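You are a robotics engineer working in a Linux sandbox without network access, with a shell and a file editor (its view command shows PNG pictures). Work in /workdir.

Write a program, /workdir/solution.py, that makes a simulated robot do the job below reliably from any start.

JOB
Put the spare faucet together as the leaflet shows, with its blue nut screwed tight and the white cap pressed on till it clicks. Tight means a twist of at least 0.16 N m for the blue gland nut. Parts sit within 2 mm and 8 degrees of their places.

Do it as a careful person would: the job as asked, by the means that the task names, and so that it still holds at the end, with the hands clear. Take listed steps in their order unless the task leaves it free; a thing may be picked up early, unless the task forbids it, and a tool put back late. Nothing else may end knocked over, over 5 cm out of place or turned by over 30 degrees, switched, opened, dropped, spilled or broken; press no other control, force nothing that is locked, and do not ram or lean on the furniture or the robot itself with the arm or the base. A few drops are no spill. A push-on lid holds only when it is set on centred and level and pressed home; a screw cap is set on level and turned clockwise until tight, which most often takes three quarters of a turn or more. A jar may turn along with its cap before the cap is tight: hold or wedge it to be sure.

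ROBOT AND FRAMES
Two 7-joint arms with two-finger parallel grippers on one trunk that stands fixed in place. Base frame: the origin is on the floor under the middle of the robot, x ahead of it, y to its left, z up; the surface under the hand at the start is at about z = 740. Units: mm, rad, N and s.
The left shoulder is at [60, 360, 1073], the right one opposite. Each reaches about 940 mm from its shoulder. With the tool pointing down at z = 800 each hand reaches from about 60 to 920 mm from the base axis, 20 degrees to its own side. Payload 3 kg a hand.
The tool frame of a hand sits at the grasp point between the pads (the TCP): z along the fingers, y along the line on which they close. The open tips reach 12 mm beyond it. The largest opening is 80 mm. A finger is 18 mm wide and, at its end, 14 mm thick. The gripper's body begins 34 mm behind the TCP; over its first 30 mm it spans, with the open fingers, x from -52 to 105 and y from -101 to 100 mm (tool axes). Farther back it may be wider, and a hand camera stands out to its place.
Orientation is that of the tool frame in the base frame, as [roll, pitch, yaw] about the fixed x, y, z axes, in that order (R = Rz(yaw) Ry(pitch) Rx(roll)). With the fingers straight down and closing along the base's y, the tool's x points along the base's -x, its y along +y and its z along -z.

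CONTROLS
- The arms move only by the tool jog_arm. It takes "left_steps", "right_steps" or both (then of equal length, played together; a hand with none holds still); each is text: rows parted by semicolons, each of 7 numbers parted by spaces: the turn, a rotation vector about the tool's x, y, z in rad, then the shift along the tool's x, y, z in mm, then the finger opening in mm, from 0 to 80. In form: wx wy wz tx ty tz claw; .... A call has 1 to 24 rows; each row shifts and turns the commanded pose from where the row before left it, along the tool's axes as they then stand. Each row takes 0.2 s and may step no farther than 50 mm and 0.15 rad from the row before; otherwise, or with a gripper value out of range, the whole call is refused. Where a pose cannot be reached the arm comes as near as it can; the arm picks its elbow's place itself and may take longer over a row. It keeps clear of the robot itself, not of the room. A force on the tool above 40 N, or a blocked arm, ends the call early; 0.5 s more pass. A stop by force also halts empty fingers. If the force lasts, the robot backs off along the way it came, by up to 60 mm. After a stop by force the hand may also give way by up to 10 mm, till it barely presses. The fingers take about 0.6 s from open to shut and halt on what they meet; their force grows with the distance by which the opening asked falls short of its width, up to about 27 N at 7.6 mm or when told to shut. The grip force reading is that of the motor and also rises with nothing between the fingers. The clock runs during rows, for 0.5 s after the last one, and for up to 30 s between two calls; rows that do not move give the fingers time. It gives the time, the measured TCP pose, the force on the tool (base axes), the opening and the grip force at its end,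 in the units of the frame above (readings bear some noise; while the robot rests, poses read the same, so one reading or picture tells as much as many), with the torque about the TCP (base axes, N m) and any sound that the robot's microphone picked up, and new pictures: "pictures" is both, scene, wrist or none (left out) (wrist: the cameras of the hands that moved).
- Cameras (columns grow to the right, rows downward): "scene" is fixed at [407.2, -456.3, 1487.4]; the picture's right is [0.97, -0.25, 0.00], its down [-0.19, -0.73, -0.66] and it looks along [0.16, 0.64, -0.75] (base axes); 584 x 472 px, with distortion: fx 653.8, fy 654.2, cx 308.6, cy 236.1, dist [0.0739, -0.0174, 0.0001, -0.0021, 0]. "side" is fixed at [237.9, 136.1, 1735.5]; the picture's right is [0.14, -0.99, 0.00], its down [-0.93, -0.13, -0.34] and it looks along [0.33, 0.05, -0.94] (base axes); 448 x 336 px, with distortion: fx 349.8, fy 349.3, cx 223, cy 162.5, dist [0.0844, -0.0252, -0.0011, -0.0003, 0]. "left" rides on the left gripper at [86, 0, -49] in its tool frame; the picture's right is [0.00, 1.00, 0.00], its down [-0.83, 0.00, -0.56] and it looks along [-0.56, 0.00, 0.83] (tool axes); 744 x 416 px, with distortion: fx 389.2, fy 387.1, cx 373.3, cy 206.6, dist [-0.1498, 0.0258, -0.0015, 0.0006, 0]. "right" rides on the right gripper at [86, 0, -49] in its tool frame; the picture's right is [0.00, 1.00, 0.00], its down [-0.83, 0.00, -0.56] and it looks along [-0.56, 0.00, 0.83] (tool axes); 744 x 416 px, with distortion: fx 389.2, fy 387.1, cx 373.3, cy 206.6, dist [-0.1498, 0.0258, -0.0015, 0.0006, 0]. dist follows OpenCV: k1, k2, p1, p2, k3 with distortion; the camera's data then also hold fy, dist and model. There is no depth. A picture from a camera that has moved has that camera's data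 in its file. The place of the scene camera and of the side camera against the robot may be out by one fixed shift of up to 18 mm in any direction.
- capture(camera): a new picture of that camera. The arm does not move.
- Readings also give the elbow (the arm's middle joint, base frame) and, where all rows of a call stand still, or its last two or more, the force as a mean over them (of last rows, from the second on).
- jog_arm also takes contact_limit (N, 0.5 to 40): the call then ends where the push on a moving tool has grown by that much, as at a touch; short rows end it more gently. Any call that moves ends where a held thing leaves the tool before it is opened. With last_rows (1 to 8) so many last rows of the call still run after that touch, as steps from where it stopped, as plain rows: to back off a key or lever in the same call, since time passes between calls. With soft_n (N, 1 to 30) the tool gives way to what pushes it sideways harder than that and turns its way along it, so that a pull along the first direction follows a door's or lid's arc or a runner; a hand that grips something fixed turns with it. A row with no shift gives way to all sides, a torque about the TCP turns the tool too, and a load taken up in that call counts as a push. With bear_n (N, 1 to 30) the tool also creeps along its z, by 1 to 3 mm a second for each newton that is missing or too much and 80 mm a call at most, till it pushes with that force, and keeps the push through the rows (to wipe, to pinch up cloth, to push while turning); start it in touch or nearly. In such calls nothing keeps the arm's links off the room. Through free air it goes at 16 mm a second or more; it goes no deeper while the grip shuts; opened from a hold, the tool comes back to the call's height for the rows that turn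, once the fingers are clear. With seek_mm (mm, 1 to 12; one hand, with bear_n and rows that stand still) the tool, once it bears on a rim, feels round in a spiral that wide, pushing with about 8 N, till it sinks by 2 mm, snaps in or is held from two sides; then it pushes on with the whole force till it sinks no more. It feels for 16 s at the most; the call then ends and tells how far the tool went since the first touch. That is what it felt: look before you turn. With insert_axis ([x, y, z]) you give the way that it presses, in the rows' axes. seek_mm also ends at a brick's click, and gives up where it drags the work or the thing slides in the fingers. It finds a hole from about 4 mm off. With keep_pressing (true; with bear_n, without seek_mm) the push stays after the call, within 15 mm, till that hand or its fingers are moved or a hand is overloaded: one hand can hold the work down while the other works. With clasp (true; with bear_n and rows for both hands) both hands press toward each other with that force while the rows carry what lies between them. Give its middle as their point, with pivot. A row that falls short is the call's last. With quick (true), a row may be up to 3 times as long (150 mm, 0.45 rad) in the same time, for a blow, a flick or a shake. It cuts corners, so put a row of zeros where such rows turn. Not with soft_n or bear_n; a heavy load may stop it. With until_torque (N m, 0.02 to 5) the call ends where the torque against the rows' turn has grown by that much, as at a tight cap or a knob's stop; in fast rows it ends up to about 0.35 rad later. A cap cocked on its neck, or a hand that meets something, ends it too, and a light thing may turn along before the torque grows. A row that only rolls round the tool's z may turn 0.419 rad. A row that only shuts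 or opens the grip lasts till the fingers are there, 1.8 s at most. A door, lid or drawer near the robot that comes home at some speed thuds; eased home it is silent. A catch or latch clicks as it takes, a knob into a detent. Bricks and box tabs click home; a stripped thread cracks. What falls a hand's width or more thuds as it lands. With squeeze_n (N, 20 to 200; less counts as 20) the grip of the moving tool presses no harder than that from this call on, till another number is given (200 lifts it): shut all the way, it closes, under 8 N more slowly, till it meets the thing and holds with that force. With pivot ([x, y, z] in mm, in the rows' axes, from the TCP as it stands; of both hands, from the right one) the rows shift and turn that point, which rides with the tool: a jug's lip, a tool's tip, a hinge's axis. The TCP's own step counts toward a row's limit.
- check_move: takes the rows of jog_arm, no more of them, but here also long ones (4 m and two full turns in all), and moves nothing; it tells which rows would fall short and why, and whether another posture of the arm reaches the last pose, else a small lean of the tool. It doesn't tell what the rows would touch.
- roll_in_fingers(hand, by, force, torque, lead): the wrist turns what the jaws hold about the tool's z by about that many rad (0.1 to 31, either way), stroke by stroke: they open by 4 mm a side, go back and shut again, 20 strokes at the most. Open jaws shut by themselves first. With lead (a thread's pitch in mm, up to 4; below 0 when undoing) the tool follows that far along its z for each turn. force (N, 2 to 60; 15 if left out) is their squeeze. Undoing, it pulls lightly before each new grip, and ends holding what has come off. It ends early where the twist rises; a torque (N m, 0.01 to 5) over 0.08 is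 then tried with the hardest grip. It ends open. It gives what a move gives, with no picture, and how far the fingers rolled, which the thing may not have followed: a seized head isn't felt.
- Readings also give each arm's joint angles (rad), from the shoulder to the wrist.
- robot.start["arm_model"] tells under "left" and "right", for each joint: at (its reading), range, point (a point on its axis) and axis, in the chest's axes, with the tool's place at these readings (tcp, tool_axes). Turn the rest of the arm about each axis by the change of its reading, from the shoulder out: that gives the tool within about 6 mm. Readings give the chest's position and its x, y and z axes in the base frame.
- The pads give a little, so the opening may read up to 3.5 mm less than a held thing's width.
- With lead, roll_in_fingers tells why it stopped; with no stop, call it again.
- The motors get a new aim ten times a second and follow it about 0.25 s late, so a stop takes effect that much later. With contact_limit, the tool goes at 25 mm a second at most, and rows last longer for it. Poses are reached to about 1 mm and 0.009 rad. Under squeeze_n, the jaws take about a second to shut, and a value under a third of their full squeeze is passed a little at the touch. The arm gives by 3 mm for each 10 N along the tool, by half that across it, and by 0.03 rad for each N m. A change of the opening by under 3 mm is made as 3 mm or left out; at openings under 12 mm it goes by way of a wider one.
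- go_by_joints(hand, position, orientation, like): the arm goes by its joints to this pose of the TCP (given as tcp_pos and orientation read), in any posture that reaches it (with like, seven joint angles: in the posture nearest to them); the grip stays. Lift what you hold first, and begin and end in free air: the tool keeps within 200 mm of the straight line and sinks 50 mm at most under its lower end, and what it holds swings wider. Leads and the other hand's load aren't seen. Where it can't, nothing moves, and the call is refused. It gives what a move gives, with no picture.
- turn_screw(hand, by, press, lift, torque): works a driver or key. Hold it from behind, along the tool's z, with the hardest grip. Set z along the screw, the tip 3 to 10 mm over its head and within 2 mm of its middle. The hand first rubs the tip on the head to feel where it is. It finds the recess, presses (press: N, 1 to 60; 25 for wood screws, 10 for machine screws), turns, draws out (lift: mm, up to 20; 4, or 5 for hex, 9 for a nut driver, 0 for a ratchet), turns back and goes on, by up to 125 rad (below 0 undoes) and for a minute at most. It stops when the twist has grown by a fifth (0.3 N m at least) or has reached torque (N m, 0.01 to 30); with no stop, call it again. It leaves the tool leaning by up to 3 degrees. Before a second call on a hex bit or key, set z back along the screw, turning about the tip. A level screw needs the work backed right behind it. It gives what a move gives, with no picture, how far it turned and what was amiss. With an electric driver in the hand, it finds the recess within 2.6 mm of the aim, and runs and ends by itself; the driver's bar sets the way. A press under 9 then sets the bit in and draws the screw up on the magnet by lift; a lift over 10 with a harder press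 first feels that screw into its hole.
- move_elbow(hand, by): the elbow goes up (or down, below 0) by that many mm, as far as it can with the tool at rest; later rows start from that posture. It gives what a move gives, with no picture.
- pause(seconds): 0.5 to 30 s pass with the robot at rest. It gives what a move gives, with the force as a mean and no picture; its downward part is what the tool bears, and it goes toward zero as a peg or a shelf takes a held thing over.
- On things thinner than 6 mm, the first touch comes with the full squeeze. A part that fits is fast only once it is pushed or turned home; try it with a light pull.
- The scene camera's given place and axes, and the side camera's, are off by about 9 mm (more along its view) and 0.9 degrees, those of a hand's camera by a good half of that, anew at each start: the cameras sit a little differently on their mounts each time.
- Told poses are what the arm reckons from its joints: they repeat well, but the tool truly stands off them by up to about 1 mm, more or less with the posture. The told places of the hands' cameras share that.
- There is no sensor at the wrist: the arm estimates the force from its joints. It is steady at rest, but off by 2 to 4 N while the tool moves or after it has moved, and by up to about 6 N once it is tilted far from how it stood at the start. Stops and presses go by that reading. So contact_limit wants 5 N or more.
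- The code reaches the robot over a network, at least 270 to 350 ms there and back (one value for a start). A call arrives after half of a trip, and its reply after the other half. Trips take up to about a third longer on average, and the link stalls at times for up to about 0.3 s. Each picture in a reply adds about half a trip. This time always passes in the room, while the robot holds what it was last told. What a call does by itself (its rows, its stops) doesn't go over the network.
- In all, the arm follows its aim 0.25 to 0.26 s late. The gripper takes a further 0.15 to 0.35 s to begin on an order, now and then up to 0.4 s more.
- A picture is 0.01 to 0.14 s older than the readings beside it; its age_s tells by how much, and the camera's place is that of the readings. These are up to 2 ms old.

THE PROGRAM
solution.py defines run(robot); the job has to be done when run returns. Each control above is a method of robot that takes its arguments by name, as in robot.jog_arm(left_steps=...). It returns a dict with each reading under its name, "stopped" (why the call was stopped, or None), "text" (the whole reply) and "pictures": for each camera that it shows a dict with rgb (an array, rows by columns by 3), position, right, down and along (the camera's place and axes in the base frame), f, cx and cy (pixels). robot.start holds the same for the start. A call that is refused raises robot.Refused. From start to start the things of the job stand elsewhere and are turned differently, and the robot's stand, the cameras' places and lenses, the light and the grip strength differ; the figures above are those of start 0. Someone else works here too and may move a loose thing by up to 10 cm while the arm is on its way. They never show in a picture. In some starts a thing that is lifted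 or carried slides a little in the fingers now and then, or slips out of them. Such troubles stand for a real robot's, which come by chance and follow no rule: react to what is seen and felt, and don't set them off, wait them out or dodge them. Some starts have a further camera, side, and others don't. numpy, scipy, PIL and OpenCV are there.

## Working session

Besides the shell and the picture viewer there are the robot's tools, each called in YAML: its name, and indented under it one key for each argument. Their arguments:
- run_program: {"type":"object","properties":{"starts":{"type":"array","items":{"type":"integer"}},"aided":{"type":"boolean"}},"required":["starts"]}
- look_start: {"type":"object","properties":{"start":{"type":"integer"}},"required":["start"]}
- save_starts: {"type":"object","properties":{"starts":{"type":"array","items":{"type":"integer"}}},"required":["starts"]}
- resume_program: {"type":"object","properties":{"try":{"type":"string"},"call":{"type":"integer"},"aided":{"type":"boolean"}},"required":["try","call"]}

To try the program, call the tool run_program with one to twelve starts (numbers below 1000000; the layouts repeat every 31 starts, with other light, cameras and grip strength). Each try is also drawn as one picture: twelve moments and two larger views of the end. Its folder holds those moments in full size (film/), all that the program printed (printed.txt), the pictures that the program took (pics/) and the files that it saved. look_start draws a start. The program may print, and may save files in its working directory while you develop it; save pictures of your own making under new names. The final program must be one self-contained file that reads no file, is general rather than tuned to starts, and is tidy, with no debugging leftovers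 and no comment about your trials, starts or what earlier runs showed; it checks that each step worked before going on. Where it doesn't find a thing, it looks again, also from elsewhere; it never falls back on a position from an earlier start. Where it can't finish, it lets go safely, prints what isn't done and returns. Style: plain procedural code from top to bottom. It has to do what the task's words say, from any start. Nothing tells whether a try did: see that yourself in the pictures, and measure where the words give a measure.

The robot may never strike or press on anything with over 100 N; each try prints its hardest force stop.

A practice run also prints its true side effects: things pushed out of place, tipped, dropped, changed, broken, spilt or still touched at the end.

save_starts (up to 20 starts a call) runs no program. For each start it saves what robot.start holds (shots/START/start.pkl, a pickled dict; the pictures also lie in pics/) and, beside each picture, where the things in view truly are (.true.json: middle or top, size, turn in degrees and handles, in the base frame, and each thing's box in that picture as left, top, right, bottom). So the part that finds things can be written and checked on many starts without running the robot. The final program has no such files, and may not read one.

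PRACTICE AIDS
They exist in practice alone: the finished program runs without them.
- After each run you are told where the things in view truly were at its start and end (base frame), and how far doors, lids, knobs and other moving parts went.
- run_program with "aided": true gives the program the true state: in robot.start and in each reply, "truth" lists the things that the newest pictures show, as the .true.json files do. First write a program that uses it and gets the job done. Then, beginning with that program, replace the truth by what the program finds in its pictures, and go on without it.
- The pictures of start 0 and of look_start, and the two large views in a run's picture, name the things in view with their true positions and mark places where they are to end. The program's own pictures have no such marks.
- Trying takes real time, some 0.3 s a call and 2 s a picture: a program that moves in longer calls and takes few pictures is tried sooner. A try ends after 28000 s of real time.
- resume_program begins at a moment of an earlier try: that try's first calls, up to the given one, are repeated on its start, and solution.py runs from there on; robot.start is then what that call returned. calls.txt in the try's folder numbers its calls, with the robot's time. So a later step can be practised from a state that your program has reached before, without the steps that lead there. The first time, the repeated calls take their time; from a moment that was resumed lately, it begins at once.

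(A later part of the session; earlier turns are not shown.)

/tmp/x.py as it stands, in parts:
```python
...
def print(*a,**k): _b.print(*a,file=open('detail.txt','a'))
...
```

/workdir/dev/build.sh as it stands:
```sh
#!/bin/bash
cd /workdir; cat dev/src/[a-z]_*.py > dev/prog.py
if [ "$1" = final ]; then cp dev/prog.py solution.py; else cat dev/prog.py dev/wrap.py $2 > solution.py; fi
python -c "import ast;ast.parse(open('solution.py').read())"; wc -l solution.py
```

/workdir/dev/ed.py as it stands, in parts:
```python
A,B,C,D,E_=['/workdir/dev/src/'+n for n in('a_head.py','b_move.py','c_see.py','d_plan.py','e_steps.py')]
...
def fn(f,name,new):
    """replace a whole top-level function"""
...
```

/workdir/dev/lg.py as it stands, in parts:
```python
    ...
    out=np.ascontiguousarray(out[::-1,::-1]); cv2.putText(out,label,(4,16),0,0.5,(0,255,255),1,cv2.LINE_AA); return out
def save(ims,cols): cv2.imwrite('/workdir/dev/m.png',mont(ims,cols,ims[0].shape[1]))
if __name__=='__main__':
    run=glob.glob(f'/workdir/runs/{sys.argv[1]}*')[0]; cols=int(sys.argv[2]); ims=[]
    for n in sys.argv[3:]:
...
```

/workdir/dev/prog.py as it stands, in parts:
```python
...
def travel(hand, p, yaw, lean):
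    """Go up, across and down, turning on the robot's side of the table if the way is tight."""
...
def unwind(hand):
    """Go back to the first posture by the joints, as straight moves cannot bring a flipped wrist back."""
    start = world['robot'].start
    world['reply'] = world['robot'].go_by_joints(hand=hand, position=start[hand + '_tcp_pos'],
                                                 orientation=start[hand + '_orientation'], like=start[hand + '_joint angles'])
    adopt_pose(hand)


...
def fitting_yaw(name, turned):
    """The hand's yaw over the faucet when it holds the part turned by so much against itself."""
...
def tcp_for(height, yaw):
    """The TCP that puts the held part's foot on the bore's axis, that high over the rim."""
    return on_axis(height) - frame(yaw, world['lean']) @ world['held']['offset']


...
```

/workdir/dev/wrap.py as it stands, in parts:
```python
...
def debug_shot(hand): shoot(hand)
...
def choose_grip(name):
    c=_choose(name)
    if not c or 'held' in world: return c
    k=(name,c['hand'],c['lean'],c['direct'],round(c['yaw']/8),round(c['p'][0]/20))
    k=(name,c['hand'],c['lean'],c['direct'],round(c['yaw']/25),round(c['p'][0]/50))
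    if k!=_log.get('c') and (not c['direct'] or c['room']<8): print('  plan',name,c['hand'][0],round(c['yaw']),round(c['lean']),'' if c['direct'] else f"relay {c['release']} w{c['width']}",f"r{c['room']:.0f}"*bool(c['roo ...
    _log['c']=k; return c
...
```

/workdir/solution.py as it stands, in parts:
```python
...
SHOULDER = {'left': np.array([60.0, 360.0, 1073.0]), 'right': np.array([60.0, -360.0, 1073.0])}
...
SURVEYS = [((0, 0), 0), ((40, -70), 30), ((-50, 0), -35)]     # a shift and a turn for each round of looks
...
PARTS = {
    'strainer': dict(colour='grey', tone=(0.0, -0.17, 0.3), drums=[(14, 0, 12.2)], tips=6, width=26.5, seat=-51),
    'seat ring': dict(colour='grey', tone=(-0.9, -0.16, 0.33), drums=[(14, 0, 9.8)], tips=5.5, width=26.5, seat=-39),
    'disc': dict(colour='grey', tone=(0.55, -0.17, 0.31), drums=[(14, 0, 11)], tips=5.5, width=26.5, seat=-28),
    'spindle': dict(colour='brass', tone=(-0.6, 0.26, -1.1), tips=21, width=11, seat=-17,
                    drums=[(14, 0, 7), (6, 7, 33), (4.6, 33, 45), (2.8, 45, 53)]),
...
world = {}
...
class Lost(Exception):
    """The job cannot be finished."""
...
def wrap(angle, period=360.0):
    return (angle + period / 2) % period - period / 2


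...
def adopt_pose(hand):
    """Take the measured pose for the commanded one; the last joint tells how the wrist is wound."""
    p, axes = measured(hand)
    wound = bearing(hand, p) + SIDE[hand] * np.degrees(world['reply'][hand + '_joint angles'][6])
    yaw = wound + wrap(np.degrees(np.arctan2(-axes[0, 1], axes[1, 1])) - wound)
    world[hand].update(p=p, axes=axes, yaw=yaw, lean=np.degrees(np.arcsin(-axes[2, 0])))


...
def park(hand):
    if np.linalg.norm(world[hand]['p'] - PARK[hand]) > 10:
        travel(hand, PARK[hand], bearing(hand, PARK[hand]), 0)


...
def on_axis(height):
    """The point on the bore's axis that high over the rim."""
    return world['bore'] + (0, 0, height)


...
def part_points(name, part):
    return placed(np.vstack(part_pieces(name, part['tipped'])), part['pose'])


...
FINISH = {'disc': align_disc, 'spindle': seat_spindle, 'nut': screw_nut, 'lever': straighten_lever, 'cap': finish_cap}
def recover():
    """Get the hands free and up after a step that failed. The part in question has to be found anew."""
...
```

```bash
cd /workdir; for d in runs/051_start* runs/052_start329; do echo == $d; cat $d/printed.txt | cut -c1-160 | head -12; grep -h "mouth" $d/detail.txt | head; done
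```

```text
== runs/051_start329
strainer h36 p15 -> [0, -1, 1] t96 y-2.0
seat ring h32 p19 -> [2, -2, 19] t5 y-177.0
['Not done: seat ring, disc, spindle, packing ring, nut, lever, cap (the seat ring is nowhere to be seen)\n']
== runs/051_start330
strainer h73 p33 -> [342, -362, -91] t90 y-69.0
['Not done: strainer, seat ring, disc, spindle, packing ring, nut, lever, cap (the strainer is nowhere to be seen)\n']
== runs/051_start331
strainer h70 p15 -> [-127, -189, -99] t0 y-62.0
seat ring h58 p31 -> [0, 0, -34] t0 y-60.0
disc h61 p36 -> [0, 0, -2] t131 y-170.0
['Not done: disc, spindle, packing ring, nut, lever, cap (the hand met something on its way down)\n']
== runs/051_start332
strainer h62 p15 -> [0, 0, 0] t131 y-29.0
seat ring h53 p19 -> [-238, 142, -92] t90 y25.0
['Not done: seat ring, disc, spindle, packing ring, nut, lever, cap (no hand can get at it)\n']
== runs/052_start329
strainer h39 p15 -> [0, -1, -45] t0 y-43.0
seat ring h32 p20 -> [0, -1, -4] t47 y172.0
disc h76 p25 -> [4, -1, 7] t46 y-99.0
spindle h45 p39 -> [0, -1, 10] t1 y81.0
packing ring h60 p43 -> [0, -1, -4] t0 y111.0
nut h65 p47 -> [0, -1, 5] t0 y47.0
lever h62 p51 -> [-242, -34, -95] t90 y18.0
cap h61 p138 -> [0, -1, 36] t0 y96.0
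[]
  mouth seat ring 0.87
  mouth disc 0.0
  mouth disc 0.0
```

```bash
cd /workdir; for s in 334 337; do grep screw_nut runs/053_start$s/log.txt | grep until_torque | tail -4 | cut -c1-260; done; grep -h "press" runs/053_start337/log.txt | tail -3 | cut -c1-260; ls runs/053_start337 | head -20; ls runs/053_start337/film
```

```text
426 705.1 move<screw_nut<persist l [819.8, 70.0, 857.6] y-66.2 l7.7 F[-3.3, -1.0, -0.6] Tz0.06 o43.0 e[ 366  264 1132] {'until_torque': 0.3}  
430 717.2 move<screw_nut<persist l [819.9, 69.9, 857.3] y-62.6 l7.9 F[-1.5, -1.1, -2.7] Tz0.07 o43.0 e[ 365  261 1136] {'until_torque': 0.3}  stopped in row 13 (left hand): the torque grew by the amount asked; the commanded pose is now the measured one
434 726.6 move<screw_nut<persist l [819.6, 70.0, 858.5] y23.8 l7.9 F[-1.9, 0.3, -2.3] Tz0.0 o43.7 e[ 352  226 1134] {'until_torque': 0.3}  stopped in row 2 (left hand): the torque grew by the amount asked; the commanded pose is now the measured one
438 732.9 move<screw_nut<persist l [819.8, 70.2, 858.5] y21.4 l8.2 F[-1.8, 2.1, -2.1] Tz-0.07 o44.0 e[ 351  226 1136] {'until_torque': 0.3}  stopped in row 2 (left hand): the torque grew by the amount asked; the commanded pose is now the measured one
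400 652.9 move<screw_nut<persist l [669.7, 70.8, 857.4] y-70.3 l-0.1 F[-1.0, 0.8, 2.1] Tz0.14 o43.2 e[ 296  259 1275] {'until_torque': 0.3}  
404 664.9 move<screw_nut<persist l [669.6, 71.0, 857.0] y-53.6 l0.1 F[-2.8, 2.1, -1.5] Tz-0.2 o43.2 e[ 292  252 1276] {'until_torque': 0.3}  stopped in row 12 (left hand): the torque grew by the amount asked; the commanded pose is now the measured one
408 673.8 move<screw_nut<persist l [669.3, 70.4, 857.0] y17.0 l0.1 F[-1.4, 1.0, -1.6] Tz-0.26 o44.0 e[ 278  224 1274] {'until_torque': 0.3}  stopped in row 2 (left hand): the torque grew by the amount asked; the commanded pose is now the measured one
412 679.5 move<screw_nut<persist l [669.4, 70.5, 857.0] y16.7 l0.1 F[-1.0, 0.0, -0.3] Tz-0.23 o44.0 e[ 279  224 1274] {'until_torque': 0.3}  stopped in row 2 (left hand): the torque grew by the amount asked; the commanded pose is now the measured one
285 418.4 press<seat_spindle<persist l [670.7, 69.9, 892.8] y0.3 l0.2 F[-3.0, 0.4, 12.0] Tz0.11 o0.0 e[ 267  227 1288] {'bear_n': 12}  
469 755.4 press<press_cap<put_on<fit l [671.1, 70.7, 890.3] y-0.1 l-0.0 F[-4.8, 0.2, 14.6] Tz0.07 o16.8 e[ 274  238 1288] {'bear_n': 14} snap 
calls.txt
film
film.png
log.txt
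p001_strainer_survey.pkl
p002_strainer_survey.pkl
p003_strainer_survey.pkl
p004_strainer_survey.pkl
p005_strainer_prepare.pkl
p006_strainer_calibrate.pkl
p007_strainer_calibrate.pkl
p008_strainer_calibrate.pkl
p009_strainer_calibrate.pkl
p010_strainer_calibrate.pkl
p011_strainer_calibrate.pkl
p012_strainer_calibrate.pkl
p013_strainer_approach.pkl
p014_strainer_approach.pkl
p015_strainer_survey.pkl
p016_strainer_survey.pkl
00_0s.png
01_36s.png
02_63s.png
03_101s.png
04_145s.png
05_183s.png
06_256s.png
07_320s.png
08_439s.png
09_608s.png
10_675s.png
11_771s.png
```

View /workdir/runs/053_start337/film.png

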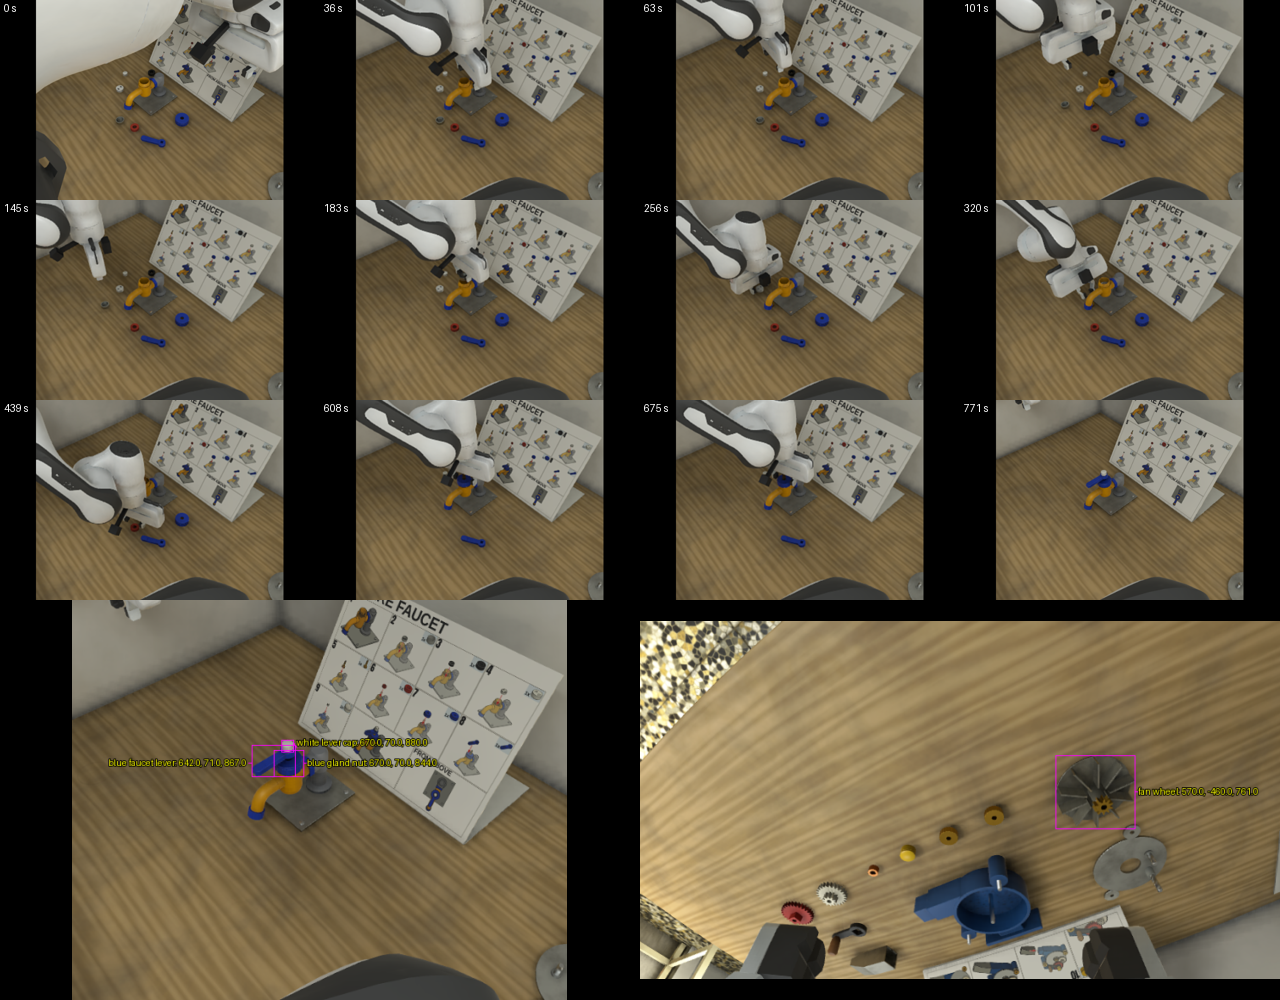

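```bash
cd /workdir; cp -r dev/src /tmp/src_debug; cat dev/ed.py; grep -n "print(\|debug_shot\|'room'" dev/src/*.py
```

```text
A,B,C,D,E_=['/workdir/dev/src/'+n for n in('a_head.py','b_move.py','c_see.py','d_plan.py','e_steps.py')]
def sub(f,a,b):
    s=open(f).read(); assert s.count(a)==1,(f,s.count(a),a); open(f,'w').write(s.replace(a,b))
def fn(f,name,new):
    """replace a whole top-level function"""
    import re
    s=open(f).read(); m=re.search(r'^def '+name+r'\(.*?(?=^\S|\Z)',s[s.index('def '+name+'('):],re.S|re.M)
    i=s.index('def '+name+'('); j=re.search(r'\n\n\n(?=\S)|\Z',s[i:]).start()+i
    tail=s[j:]
    if not new: tail=tail.lstrip('\n')
    open(f,'w').write(s[:i]+new.strip('\n')+(tail if tail or not new else '\n\n\n'))
dev/src/b_move.py:177:        print('  via', round(min(room)))
dev/src/c_see.py:175:    print('  calibrated', hand, len(sights), sights and round(error, 2), sights and np.round(mount[:3], 1))
dev/src/d_plan.py:123:            grip['room'] = room
dev/src/d_plan.py:175:    print('   look', seen, round(sight['quality'], 2), np.round(sight['pose'], 1)) if sight['quality'] < 0.55 else None
dev/src/d_plan.py:275:    debug_shot(hand)
dev/src/d_plan.py:289:        print('  out', np.round(out))
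dev/src/e_steps.py:40:    debug_shot(hand)
dev/src/e_steps.py:45:    print(name, 'short', round(short, 1)) if abs(short) > 1.5 else None
dev/src/e_steps.py:49:            print('  after seek', round(short, 1))
dev/src/e_steps.py:72:    print('lever', round(direction, 1), round(width, 1)) if abs(direction) < 178 or not 14 < width < 19 else None
dev/src/e_steps.py:89:    print('  seen', name, round(share, 2), np.round(np.median(light), 2)) if share < 0.9 else None
dev/src/e_steps.py:99:    print('  mouth', name, round(share, 2)) if share < 0.97 else None
dev/src/e_steps.py:127:        print('  disc', round(error, 1))
dev/src/e_steps.py:148:        print('  spindle high', round(high, 1)) if not -1.6 < high < 0 else None
dev/src/e_steps.py:176:    print('  nut', round(world['screwed']), held)
dev/src/e_steps.py:235:            print(f'{world["todo"][0]}: {trouble}')
dev/src/e_steps.py:293:        print(f'Not done: {", ".join(world["todo"])} ({trouble})')
dev/src/e_steps.py:299:        print(f'The hands could not be moved clear ({trouble})')
```

```bash
cd /workdir; cat > /tmp/e.py <<'EOF'
import sys,re; sys.path.insert(0,'dev')
from ed import *
for f in (B,C,D,E_):
    out=[]
    for l in open(f).read().split('\n'):
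        s=l.strip()
        if s.startswith(("print('  ","print(name, 'short'","print('lever'","debug_shot(","grip['room']")): continue
        out.append(l)
    open(f,'w').write('\n'.join(out))
fn(E_,'persist','''
def persist(task, step, tries):
    """Do the step with the first of these arguments, and with the next whenever it fails."""
    for count, arguments in enumerate(tries):
        try:
            if count:
                recover()
            return step(*arguments)
        except Trouble as trouble:
            print(f'{task}: {trouble}')
    raise Lost(f'{task} failed {len(tries)} times')
''')
fn(E_,'run','''
def withdraw():
    recover()
    for hand in ('right', 'left'):
        park(hand)


def run(robot):
    world.clear()
    world.update(robot=robot, reply=robot.start, parts={}, todo=list(PARTS), failed=[], fixed=np.zeros((0, 3)),
                 brought=None, fallen=None, screwed=0.0, heard='')
    for hand in SHOULDER:
        world[hand] = dict(opening=80.0, mount=np.zeros(6))
        adopt_pose(hand)
    try:
        persist('finding the faucet', prepare, SURVEYS)
        for name in PARTS:
            persist(f'fitting the {name}', fit, [[name]] * 8)
            if name in FINISH:
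                persist(f'finishing the {name}', FINISH[name], [[]] * 3)
            world['todo'].remove(name)
            fitted = dict(pose=np.r_[on_axis(PARTS[name]['seat']), world['spout']], tipped=0)
            world['fixed'] = np.vstack([world['fixed'], part_points(name, fitted)[::2]])
    except (Lost, robot.Refused) as reason:
        print(f'Not done: {", ".join(world["todo"])} ({reason})')
    try:
        persist('moving the hands clear', withdraw, [[]] * 3)
    except (Lost, robot.Refused) as reason:
        print(f'The hands are not clear ({reason})')
''')
w=open('dev/wrap.py').read()
w=w.replace("(not c['direct'] or c['room']<8)","not c['direct']").replace('''f"r{c['room']:.0f}"*bool(c['room']<15),''','')
open('dev/wrap.py','w').write(w)
EOF
python /tmp/e.py; dev/build.sh final; grep -n "print(" solution.py; python - <<'EOF'
import ast,re
s=open('/workdir/solution.py').read(); t=ast.parse(s)
names=[n.name for n in t.body if isinstance(n,(ast.FunctionDef,ast.ClassDef))]+[x.id for n in t.body if isinstance(n,ast.Assign) for tg in n.targets for x in ast.walk(tg) if isinstance(x,ast.Name)]
for n in names:
    c=len(re.findall(r'\b'+n+r'\b',s))
    if c<2: print('unused',n)
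for f in t.body:
    if isinstance(f,ast.FunctionDef):
        st={x.id for x in ast.walk(f) if isinstance(x,ast.Name) and isinstance(x.ctx,ast.Store)}|{a.arg for a in f.args.args}
        ld={x.id for x in ast.walk(f) if isinstance(x,ast.Name) and isinstance(x.ctx,ast.Load)}
        if st-ld-{'_'}: print(f.name,st-ld)
print(max(len(l) for l in s.split('\n')), sum(len(l)>125 for l in s.split('\n')))
EOF
python -m pyflakes solution.py 2>&1 | head
```

```text
1407 solution.py
1338:            print(f'{task}: {trouble}')
1401:        print(f'Not done: {", ".join(world["todo"])} ({reason})')
1405:        print(f'The hands are not clear ({reason})')
128 3
python3.13: No module named pyflakes
```

```bash
cd /workdir; cat > /tmp/x.py <<'EOF'
_put_on=put_on
def put_on(name):
    for h in ('left',):
        print('before',world['reply'][h+'_joint angles'],world[h]['p'])
        unwind(h); print('after',world['reply'][h+'_joint angles'],np.round(world[h]['p']),world[h]['yaw'],world['reply'][h+'_opening'],world['reply']['stopped'])
    travel('right',np.array([600,-100,930.]),60,0); print('before',world['reply']['right_joint angles'])
    unwind('right'); print('after',world['reply']['right_joint angles'],np.round(world['right']['p']),world['right']['yaw'])
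    yaw = fitting_yaw(name, world['held']['turned'])
    travel('left', tcp_for(12, yaw), yaw, world['lean'])
    raise Lost('test of giving up')
EOF
dev/build.sh dev /tmp/x.py
```

```text
1472 solution.py
```

run_program:
  starts: [335]
  aided: true

```text
start 335: the program ran to its end; ended at 178 s after 116 calls; force stops 0; side effects: none; picture: runs/054_start335/film.png
truly, at the start (base frame, mm): steel strainer cup middle [737.0, 488.0, 746.0], turned 159.0 degrees; black seat ring middle [617.0, 78.0, 745.0], turned 6.0 degrees; white valve disc middle [461.0, 336.0, 745.0], turned -10.0 degrees; brass spindle middle [680.0, 281.0, 766.0], turned 29.0 degrees; red packing ring middle [627.0, 420.0, 745.0], turned -105.0 degrees; blue faucet lever middle [711.0, 59.0, 746.0], turned -130.0 degrees; blue gland nut middle [575.0, -21.0, 748.0], turned 77.0 degrees; white lever cap middle [623.0, 195.0, 746.0], turned -99.0 degrees
truly, at the end (base frame, mm): steel strainer cup middle [450.0, 0.0, 746.0], turned 106.0 degrees; black seat ring middle [617.0, 78.0, 745.0], turned 6.0 degrees; white valve disc middle [461.0, 336.0, 745.0], turned -10.0 degrees; brass spindle middle [680.0, 281.0, 766.0], turned 29.0 degrees; red packing ring middle [627.0, 420.0, 745.0], turned -105.0 degrees; blue faucet lever middle [711.0, 59.0, 746.0], turned -130.0 degrees; blue gland nut middle [575.0, -21.0, 748.0], turned 77.0 degrees; white lever cap middle [623.0, 195.0, 746.0], turned -99.0 degrees; faucet leaflet middle [931.0, 292.0, 873.0], turned -77.0 degrees; fan wheel middle [620.0, -360.0, 761.0], turned -90.0 degrees
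prepared [719.7 170.2] -180.0 lean 0 missing []
before [-0.065, 0.586, -0.145, 1.618, 0.098, 0.944, -0.066] [737.95399225 487.61718164 925.        ]
after [0.04, -0.782, -0.211, 2.866, -0.171, 1.052, -0.023] [ 357.  410. 1028.] 0.20579720951602098 27.0 None
before [0.305, 0.33, 0.15, 2.018, -0.07, 0.799, -0.548]
after [0.483, 0.208, 0.091, 1.81, -0.017, 1.126, 0.583] [ 578.  -28. 1067.] -0.09143483361197724
Not done: strainer, seat ring, disc, spindle, packing ring, nut, lever, cap (test of giving up)
END 2 elbow (395, 110.2) q7 1.367 cpu 5 pics 14 todo ['strainer', 'seat ring', 'disc', 'spindle', 'packing ring', 'nut', 'lever', 'cap']
```

```bash
cd /workdir; dev/build.sh final; md5sum solution.py; cp solution.py dev/final_v1.py
```

```text
1407 solution.py
c06ccd6f968c54e7f8c6053832031056  solution.py
```

run_program:
  starts: [4001,4002,4003,4004,4005,4006,4007,4008,4009,4010]

```text
start 4001: the program ran to its end; ended at 719 s after 452 calls; force stops 0; side effects: none; picture: runs/055_start4001/film.png
truly, at the start (base frame, mm): steel strainer cup middle [643.0, 419.0, 746.0], turned 145.0 degrees; black seat ring middle [573.0, 287.0, 745.0], turned -80.0 degrees; white valve disc middle [705.0, 444.0, 745.0], turned -44.0 degrees; brass spindle middle [640.0, 163.0, 766.0], turned 53.0 degrees; red packing ring middle [641.0, 80.0, 745.0], turned -175.0 degrees; blue faucet lever middle [702.0, 21.0, 746.0], turned -12.0 degrees; blue gland nut middle [531.0, -85.0, 748.0], turned -169.0 degrees; white lever cap middle [716.0, 361.0, 746.0], turned 145.0 degrees; faucet leaflet middle [940.0, 142.0, 873.0], turned -86.0 degrees
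truly, at the end (base frame, mm): steel strainer cup middle [720.0, 120.0, 800.0], turned 136.0 degrees; black seat ring middle [720.0, 120.0, 811.0], turned -70.0 degrees; white valve disc middle [720.0, 120.0, 822.0], turned -88.0 degrees; brass spindle middle [720.0, 120.0, 854.0], turned 179.0 degrees; red packing ring middle [641.0, 134.0, 745.0], turned 172.0 degrees; blue faucet lever middle [702.0, 21.0, 746.0], turned -12.0 degrees; blue gland nut middle [531.0, -85.0, 748.0], turned -169.0 degrees; white lever cap middle [716.0, 361.0, 746.0], turned 145.0 degrees; fan wheel middle [620.0, -410.0, 761.0], turned -90.0 degrees; faucet leaflet middle [940.0, 142.0, 873.0], turned -86.0 degrees
fitting the packing ring: no hand can get at it
fitting the packing ring: no hand can get at it
fitting the packing ring: no hand can get at it
fitting the packing ring: no hand can get at it
fitting the packing ring: no hand can get at it
fitting the packing ring: no hand can get at it
fitting the packing ring: no hand can get at it
fitting the packing ring: no hand can get at it
Not done: packing ring, nut, lever, cap (fitting the packing ring failed 8 times)

start 4002: the program ran to its end; ended at 793 s after 484 calls; force stops 0; side effects: none; picture: runs/055_start4002/film.png
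truly, at the start (base frame, mm): steel strainer cup middle [539.0, 342.0, 746.0], turned -75.0 degrees; black seat ring middle [530.0, 124.0, 745.0], turned -103.0 degrees; white valve disc middle [650.0, 0.0, 745.0], turned -175.0 degrees; brass spindle middle [688.0, -217.0, 766.0], turned -114.0 degrees; red packing ring middle [681.0, 219.0, 745.0], turned -86.0 degrees; blue faucet lever middle [569.0, -98.0, 746.0], turned 53.0 degrees; blue gland nut middle [566.0, 241.0, 748.0], turned -95.0 degrees; white lever cap middle [495.0, 222.0, 746.0], turned -8.0 degrees
truly, at the end (base frame, mm): steel strainer cup middle [670.0, 120.0, 800.0], turned -76.0 degrees; black seat ring middle [670.0, 120.0, 811.0], turned -52.0 degrees; white valve disc middle [670.0, 120.0, 822.0], turned 89.0 degrees; brass spindle middle [670.0, 120.0, 854.0], turned -91.0 degrees; red packing ring middle [670.0, 120.0, 841.0], turned -7.0 degrees; blue faucet lever middle [642.0, 120.0, 867.0], turned 179.0 degrees; blue gland nut middle [670.0, 120.0, 844.0], turned -70.0 degrees; white lever cap middle [670.0, 120.0, 880.0], turned 12.0 degrees; fan wheel middle [570.0, -410.0, 761.0], turned -90.0 degrees

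start 4003: the program ran to its end; ended at 1045 s after 650 calls; force stops 0; side effects: none; picture: runs/055_start4003/film.png
truly, at the start (base frame, mm): steel strainer cup middle [564.0, 104.0, 746.0], turned 28.0 degrees; black seat ring middle [618.0, 36.0, 745.0], turned -151.0 degrees; white valve disc middle [471.0, 142.0, 745.0], turned 81.0 degrees; brass spindle middle [698.0, -230.0, 766.0], turned 2.0 degrees; red packing ring middle [677.0, 334.0, 745.0], turned -108.0 degrees; blue faucet lever middle [609.0, -79.0, 746.0], turned 62.0 degrees; blue gland nut middle [568.0, 189.0, 748.0], turned -79.0 degrees; white lever cap middle [679.0, -41.0, 746.0], turned 44.0 degrees
truly, at the end (base frame, mm): steel strainer cup middle [720.0, 70.0, 800.0], turned 71.0 degrees; black seat ring middle [720.0, 70.0, 811.0], turned -160.0 degrees; white valve disc middle [720.0, 70.0, 822.0], turned 93.0 degrees; brass spindle middle [720.0, 70.0, 854.0], turned 88.0 degrees; red packing ring middle [720.0, 70.0, 841.0], turned -35.0 degrees; blue faucet lever middle [692.0, 71.0, 867.0], turned 178.0 degrees; blue gland nut middle [720.0, 70.0, 844.0], turned -55.0 degrees; white lever cap middle [720.0, 70.0, 880.0], turned -7.0 degrees; fan wheel middle [620.0, -460.0, 761.0], turned -90.0 degrees
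fitting the packing ring: stopped in row 4 (left hand): the held thing left the tool; the commanded pose is now the measured one
fitting the packing ring: stopped in row 7 (left hand): the held thing left the tool; the commanded pose is now the measured one

start 4004: the program ran to its end; ended at 967 s after 568 calls; force stops 0; side effects: none; picture: runs/055_start4004/film.png
truly, at the start (base frame, mm): steel strainer cup middle [823.0, 243.0, 746.0], turned -134.0 degrees; black seat ring middle [812.0, -145.0, 745.0], turned 96.0 degrees; white valve disc middle [653.0, -18.0, 745.0], turned 54.0 degrees; brass spindle middle [731.0, 195.0, 766.0], turned -15.0 degrees; red packing ring middle [594.0, 194.0, 745.0], turned -19.0 degrees; blue faucet lever middle [503.0, -67.0, 746.0], turned -109.0 degrees; blue gland nut middle [626.0, 74.0, 748.0], turned -63.0 degrees; white lever cap middle [736.0, -61.0, 746.0], turned -2.0 degrees
truly, at the end (base frame, mm): steel strainer cup middle [720.0, 70.0, 800.0], turned -128.0 degrees; black seat ring middle [720.0, 70.0, 811.0], turned 134.0 degrees; white valve disc middle [720.0, 70.0, 822.0], turned -90.0 degrees; brass spindle middle [720.0, 70.0, 854.0], turned -1.0 degrees; red packing ring middle [720.0, 70.0, 841.0], turned 1.0 degrees; blue faucet lever middle [692.0, 70.0, 867.0], turned 179.0 degrees; blue gland nut middle [720.0, 70.0, 844.0], turned -7.0 degrees; white lever cap middle [720.0, 70.0, 880.0], turned 31.0 degrees; fan wheel middle [620.0, -460.0, 761.0], turned -90.0 degrees

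start 4005: the program ran to its end; ended at 991 s after 576 calls; force stops 0; side effects: none; picture: runs/055_start4005/film.png
truly, at the start (base frame, mm): steel strainer cup middle [561.0, -28.0, 746.0], turned 37.0 degrees; black seat ring middle [648.0, 299.0, 745.0], turned 174.0 degrees; white valve disc middle [600.0, 97.0, 745.0], turned -95.0 degrees; brass spindle middle [678.0, -119.0, 766.0], turned -39.0 degrees; red packing ring middle [713.0, 417.0, 745.0], turned -69.0 degrees; blue faucet lever middle [773.0, -7.0, 746.0], turned 6.0 degrees; blue gland nut middle [586.0, -191.0, 748.0], turned 122.0 degrees; white lever cap middle [505.0, 112.0, 746.0], turned 156.0 degrees
truly, at the end (base frame, mm): steel strainer cup middle [670.0, 70.0, 800.0], turned 129.0 degrees; black seat ring middle [670.0, 70.0, 811.0], turned -169.0 degrees; white valve disc middle [670.0, 70.0, 822.0], turned 87.0 degrees; brass spindle middle [670.0, 70.0, 854.0], turned 0.0 degrees; blue faucet lever middle [642.0, 70.0, 867.0], turned -180.0 degrees; blue gland nut middle [670.0, 70.0, 844.0], turned 170.0 degrees; white lever cap middle [670.0, 70.0, 880.0], turned -173.0 degrees; fan wheel middle [570.0, -460.0, 761.0], turned -90.0 degrees; faucet leaflet middle [929.0, 154.0, 873.0], turned -89.0 degrees
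fitting the lever: stopped in row 5 (right hand): the held thing left the tool; the commanded pose is now the measured one

start 4006: the program ran to its end; ended at 1362 s after 797 calls; force stops 0; side effects: none; picture: runs/055_start4006/film.png
truly, at the start (base frame, mm): steel strainer cup middle [829.0, 213.0, 746.0], turned 89.0 degrees; black seat ring middle [720.0, -205.0, 745.0], turned 164.0 degrees; white valve disc middle [749.0, -32.0, 745.0], turned 88.0 degrees; brass spindle middle [868.0, -150.0, 766.0], turned 29.0 degrees; red packing ring middle [844.0, 273.0, 745.0], turned 86.0 degrees; blue faucet lever middle [658.0, -97.0, 746.0], turned -109.0 degrees; blue gland nut middle [746.0, 184.0, 748.0], turned 87.0 degrees; white lever cap middle [593.0, 13.0, 746.0], turned 91.0 degrees
truly, at the end (base frame, mm): steel strainer cup middle [770.0, 70.0, 800.0], turned 51.0 degrees; black seat ring middle [771.0, 70.0, 811.0], turned 150.0 degrees; white valve disc middle [770.0, 70.0, 822.0], turned 92.0 degrees; brass spindle middle [770.0, 70.0, 854.0], turned 88.0 degrees; red packing ring middle [770.0, 70.0, 841.0], turned 100.0 degrees; blue faucet lever middle [742.0, 70.0, 867.0], turned 178.0 degrees; blue gland nut middle [770.0, 70.0, 844.0], turned 140.0 degrees; white lever cap middle [770.0, 70.0, 880.0], turned 121.0 degrees; fan wheel middle [670.0, -460.0, 761.0], turned -90.0 degrees
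fitting the seat ring: stopped in row 15 (left hand): the held thing left the tool; the commanded pose is now the measured one
fitting the lever: stopped in row 6 (left hand): the held thing left the tool; the commanded pose is now the measured one

start 4007: the program ran to its end; ended at 733 s after 454 calls; force stops 0; side effects: none; picture: runs/055_start4007/film.png
truly, at the start (base frame, mm): steel strainer cup middle [616.0, 262.0, 746.0], turned -73.0 degrees; black seat ring middle [610.0, -31.0, 745.0], turned 95.0 degrees; white valve disc middle [600.0, 355.0, 745.0], turned -64.0 degrees; brass spindle middle [503.0, -124.0, 766.0], turned -35.0 degrees; red packing ring middle [472.0, 117.0, 745.0], turned -56.0 degrees; blue faucet lever middle [565.0, -242.0, 746.0], turned -30.0 degrees; blue gland nut middle [668.0, 190.0, 748.0], turned -93.0 degrees; white lever cap middle [724.0, 407.0, 746.0], turned -1.0 degrees; faucet leaflet middle [939.0, -18.0, 873.0], turned -101.0 degrees
truly, at the end (base frame, mm): steel strainer cup middle [720.0, 70.0, 800.0], turned -60.0 degrees; black seat ring middle [720.0, 71.0, 811.0], turned 165.0 degrees; white valve disc middle [720.0, 70.0, 822.0], turned 91.0 degrees; brass spindle middle [720.0, 70.0, 854.0], turned -1.0 degrees; red packing ring middle [720.0, 70.0, 841.0], turned -26.0 degrees; blue faucet lever middle [692.0, 70.0, 867.0], turned 179.0 degrees; blue gland nut middle [720.0, 70.0, 844.0], turned -50.0 degrees; white lever cap middle [720.0, 70.0, 880.0], turned -1.0 degrees; fan wheel middle [620.0, -460.0, 761.0], turned -90.0 degrees

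start 4008: the program ran to its end; ended at 833 s after 495 calls; force stops 0; side effects: none; picture: runs/055_start4008/film.png
truly, at the start (base frame, mm): steel strainer cup middle [476.0, 231.0, 746.0], turned 84.0 degrees; black seat ring middle [725.0, -170.0, 745.0], turned 143.0 degrees; white valve disc middle [694.0, -83.0, 745.0], turned -111.0 degrees; brass spindle middle [755.0, -84.0, 766.0], turned 1.0 degrees; red packing ring middle [546.0, 59.0, 745.0], turned -40.0 degrees; blue faucet lever middle [599.0, -204.0, 746.0], turned -107.0 degrees; blue gland nut middle [677.0, 222.0, 748.0], turned -72.0 degrees; white lever cap middle [646.0, -22.0, 746.0], turned -20.0 degrees; fan wheel middle [620.0, -460.0, 761.0], turned -90.0 degrees
truly, at the end (base frame, mm): steel strainer cup middle [720.0, 70.0, 800.0], turned 102.0 degrees; black seat ring middle [719.0, 70.0, 811.0], turned -146.0 degrees; white valve disc middle [720.0, 70.0, 822.0], turned -91.0 degrees; brass spindle middle [720.0, 70.0, 854.0], turned 89.0 degrees; red packing ring middle [720.0, 71.0, 841.0], turned -10.0 degrees; blue faucet lever middle [692.0, 71.0, 867.0], turned 179.0 degrees; blue gland nut middle [720.0, 70.0, 844.0], turned -61.0 degrees; white lever cap middle [720.0, 70.0, 880.0], turned -77.0 degrees; fan wheel middle [620.0, -460.0, 761.0], turned -90.0 degrees

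start 4009: the program ran to its end; ended at 706 s after 423 calls; force stops 0; side effects: none; picture: runs/055_start4009/film.png
truly, at the start (base frame, mm): steel strainer cup middle [650.0, 325.0, 746.0], turned -64.0 degrees; black seat ring middle [582.0, 163.0, 745.0], turned -110.0 degrees; white valve disc middle [549.0, 309.0, 745.0], turned 94.0 degrees; brass spindle middle [627.0, 236.0, 766.0], turned -137.0 degrees; red packing ring middle [633.0, 452.0, 745.0], turned 138.0 degrees; blue faucet lever middle [698.0, -89.0, 746.0], turned -22.0 degrees; blue gland nut middle [730.0, 51.0, 748.0], turned -21.0 degrees; white lever cap middle [567.0, 118.0, 746.0], turned 74.0 degrees
truly, at the end (base frame, mm): steel strainer cup middle [720.0, 170.0, 800.0], turned -83.0 degrees; black seat ring middle [719.0, 170.0, 811.0], turned -150.0 degrees; white valve disc middle [720.0, 170.0, 822.0], turned 90.0 degrees; brass spindle middle [720.0, 170.0, 854.0], turned -89.0 degrees; red packing ring middle [720.0, 170.0, 841.0], turned 127.0 degrees; blue faucet lever middle [692.0, 169.0, 867.0], turned -179.0 degrees; blue gland nut middle [720.0, 170.0, 844.0], turned -66.0 degrees; white lever cap middle [720.0, 170.0, 880.0], turned 94.0 degrees; fan wheel middle [620.0, -360.0, 761.0], turned -90.0 degrees

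start 4010: the program ran to its end; ended at 795 s after 496 calls; force stops 0; side effects: none; picture: runs/055_start4010/film.png
truly, at the start (base frame, mm): steel strainer cup middle [718.0, 259.0, 746.0], turned -98.0 degrees; black seat ring middle [522.0, -174.0, 745.0], turned 22.0 degrees; white valve disc middle [494.0, 181.0, 745.0], turned 173.0 degrees; brass spindle middle [577.0, -191.0, 766.0], turned 81.0 degrees; red packing ring middle [492.0, 277.0, 745.0], turned -79.0 degrees; blue faucet lever middle [740.0, -187.0, 746.0], turned -105.0 degrees; blue gland nut middle [646.0, -112.0, 748.0], turned -94.0 degrees; white lever cap middle [594.0, 190.0, 746.0], turned 89.0 degrees
truly, at the end (base frame, mm): steel strainer cup middle [720.0, 70.0, 800.0], turned -90.0 degrees; white valve disc middle [720.0, 70.0, 822.0], turned -92.0 degrees; brass spindle middle [720.0, 70.0, 854.0], turned 89.0 degrees; red packing ring middle [720.0, 70.0, 841.0], turned -70.0 degrees; blue faucet lever middle [692.0, 70.0, 867.0], turned 179.0 degrees; blue gland nut middle [720.0, 70.0, 844.0], turned -52.0 degrees; white lever cap middle [720.0, 70.0, 880.0], turned 109.0 degrees; fan wheel middle [620.0, -460.0, 761.0], turned -90.0 degrees; faucet leaflet middle [917.0, 161.0, 873.0], turned -87.0 degrees
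```

```bash
cd /workdir; ls runs/055_start4001/pics | wc -l; ls runs/055_start4001/pics | tail -30 | tr '\n' ' '; tail -5 runs/055_start4001/calls.txt | cut -c1-200
```

```text
158
421_left.json 421_left.png 424_left.json 424_left.png 429_left.json 429_left.png 434_left.json 434_left.png 439_left.json 439_left.png 443_left.json 443_left.png 450_left.json 450_left.png 456_left.json 456_left.png 464_left.json 464_left.png 469_left.json 469_left.png 474_left.json 474_left.png 480_left.json 480_left.png 487_left.json 487_left.png 491_left.json 491_left.png 498_left.json 498_left.png 448 709.7 s jog_arm
449 715.5 s jog_arm
450 716.5 s jog_arm
451 717.6 s jog_arm
452 718.6 s jog_arm
```

View /workdir/runs/055_start4001/film.png

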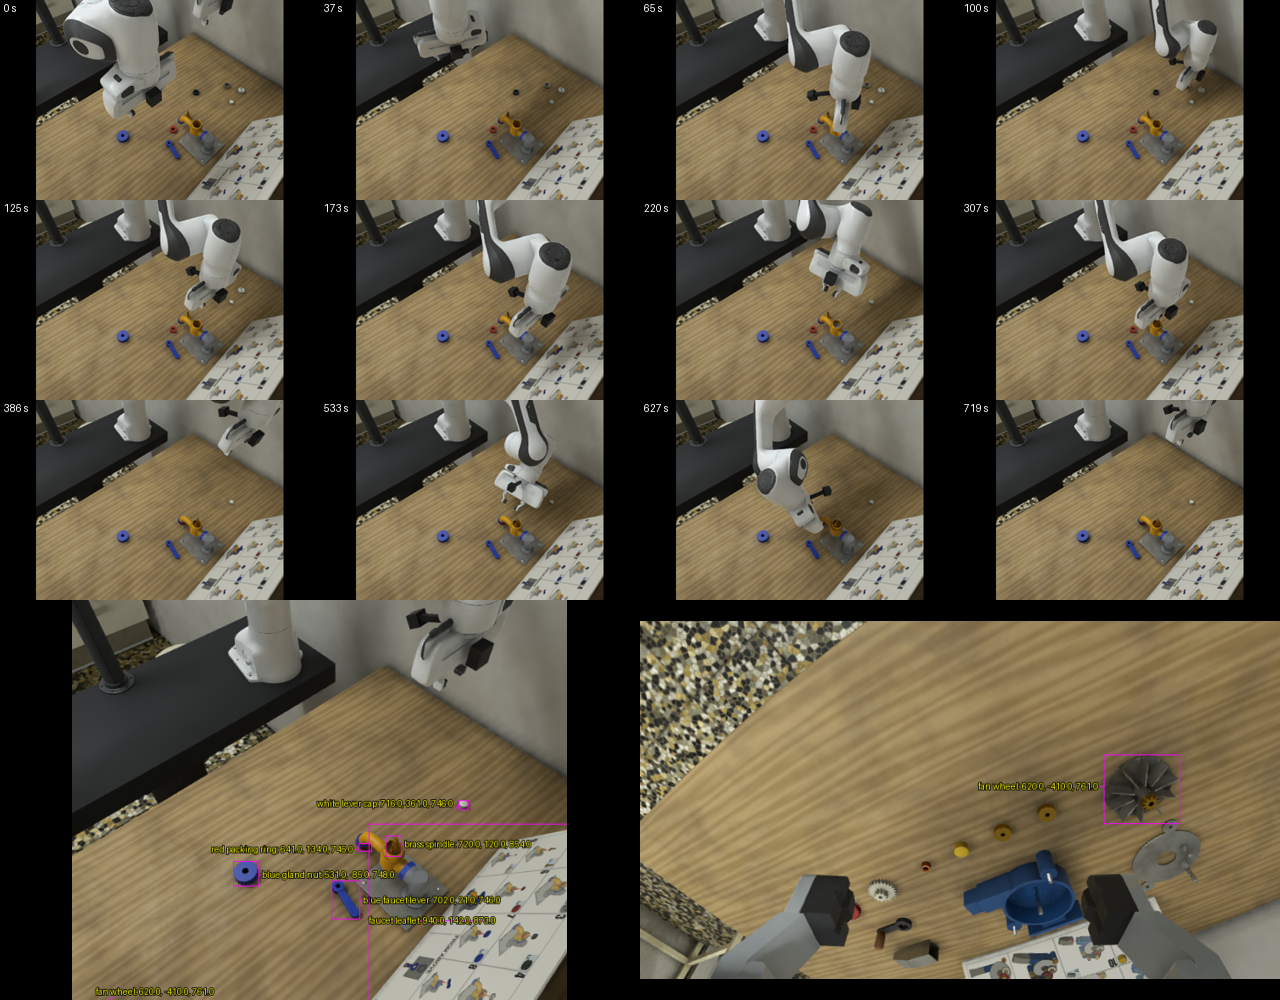

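```bash
cd /workdir; R=runs/055_start4001; ls $R/pics/*.png | xargs -n1 basename | tr '\n' ' '; echo; awk '$2>290 && $2<400' $R/calls.txt | awk '{printf "%s:%s ", $1,$2}' | cut -c1-900; cat $R/pics/$(ls $R/pics | grep json | sed -n 40p) | cut -c1-600
```

```text
000_left.png 000_right.png 000_scene.png 000_side.png 017_left.png 022_left.png 027_left.png 035_left.png 038_left.png 041_left.png 044_left.png 046_left.png 050_left.png 057_left.png 066_left.png 075_left.png 080_left.png 083_left.png 100_left.png 104_left.png 113_left.png 117_left.png 147_left.png 154_left.png 158_left.png 160_left.png 178_left.png 182_left.png 184_left.png 190_left.png 195_left.png 221_left.png 224_left.png 251_left.png 270_left.png 274_left.png 278_left.png 282_left.png 290_left.png 296_left.png 302_left.png 306_left.png 309_left.png 317_left.png 322_left.png 327_left.png 332_left.png 339_left.png 345_left.png 349_left.png 353_left.png 355_left.png 359_left.png 365_left.png 370_left.png 374_left.png 379_left.png 383_left.png 390_left.png 394_left.png 403_left.png 407_left.png 409_left.png 414_left.png 421_left.png 424_left.png 429_left.png 434_left.png 439_left.png 443_left.png 450_left.png 456_left.png 464_left.png 469_left.png 474_left.png 480_left.png 487_left.png 491_left.png 498_left.png 
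208:290.8 209:291.8 210:295.4 211:297.1 212:298.5 213:299.8 214:300.8 215:301.8 216:302.1 217:303.6 218:304.6 219:305.6 220:306.6 221:310.1 222:312.1 223:313.2 224:314.2 225:315.8 226:318.0 227:319.1 228:320.6 229:322.2 230:327.6 231:332.7 232:334.3 233:334.6 234:336.5 235:340.8 236:341.9 237:342.2 238:345.3 239:346.3 240:346.6 241:348.5 242:350.1 243:351.1 244:351.4 245:353.3 246:354.9 247:356.5 248:358.1 249:359.1 250:360.2 251:361.2 252:361.5 253:366.6 254:368.0 255:369.0 256:370.0 257:370.3 258:373.3 259:378.4 260:379.5 261:380.6 262:381.6 263:381.9 264:384.9 265:385.9 266:386.2 267:388.2 268:389.8 269:390.1 270:391.9 271:393.5 272:395.1 273:396.9 274:397.9 275:398.9 276:399.9 
{"position": [639.9, 142.6, 925.3], "right": [0.9307, -0.3657, 0.0049], "down": [-0.3656, -0.93, 0.0396], "along": [-0.0099, -0.0387, -0.9992], "f": 389.2, "cx": 373.3, "cy": 206.6, "fy": 387.1, "dist": [-0.1498, 0.0258, -0.0015, 0.0006, 0], "model": "radial", "age_s": 0.106}
```

```bash
cd /workdir; cat > dev/mont.py <<'EOF'
import sys,glob,cv2,numpy as np
run=glob.glob(f'/workdir/runs/{sys.argv[1]}*')[0]; cols=int(sys.argv[2]); ims=[]
for n in sys.argv[3:]:
    f=glob.glob(f'{run}/pics/{int(n):03d}_*.png')[0]; im=cv2.imread(f); s=1280/cols/im.shape[1]
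    im=cv2.resize(im,None,fx=s,fy=s,interpolation=cv2.INTER_AREA); cv2.putText(im,n,(5,20),0,0.7,(255,255,255),2); ims.append(im)
while len(ims)%cols: ims.append(ims[0]*0)
cv2.imwrite('/workdir/dev/m.png',np.vstack([np.hstack(ims[i:i+cols]) for i in range(0,len(ims),cols)]))
EOF
python dev/mont.py 055_start4001 3 251 270 274 278 282 290 296 302 306
```

```text
(no output)
```

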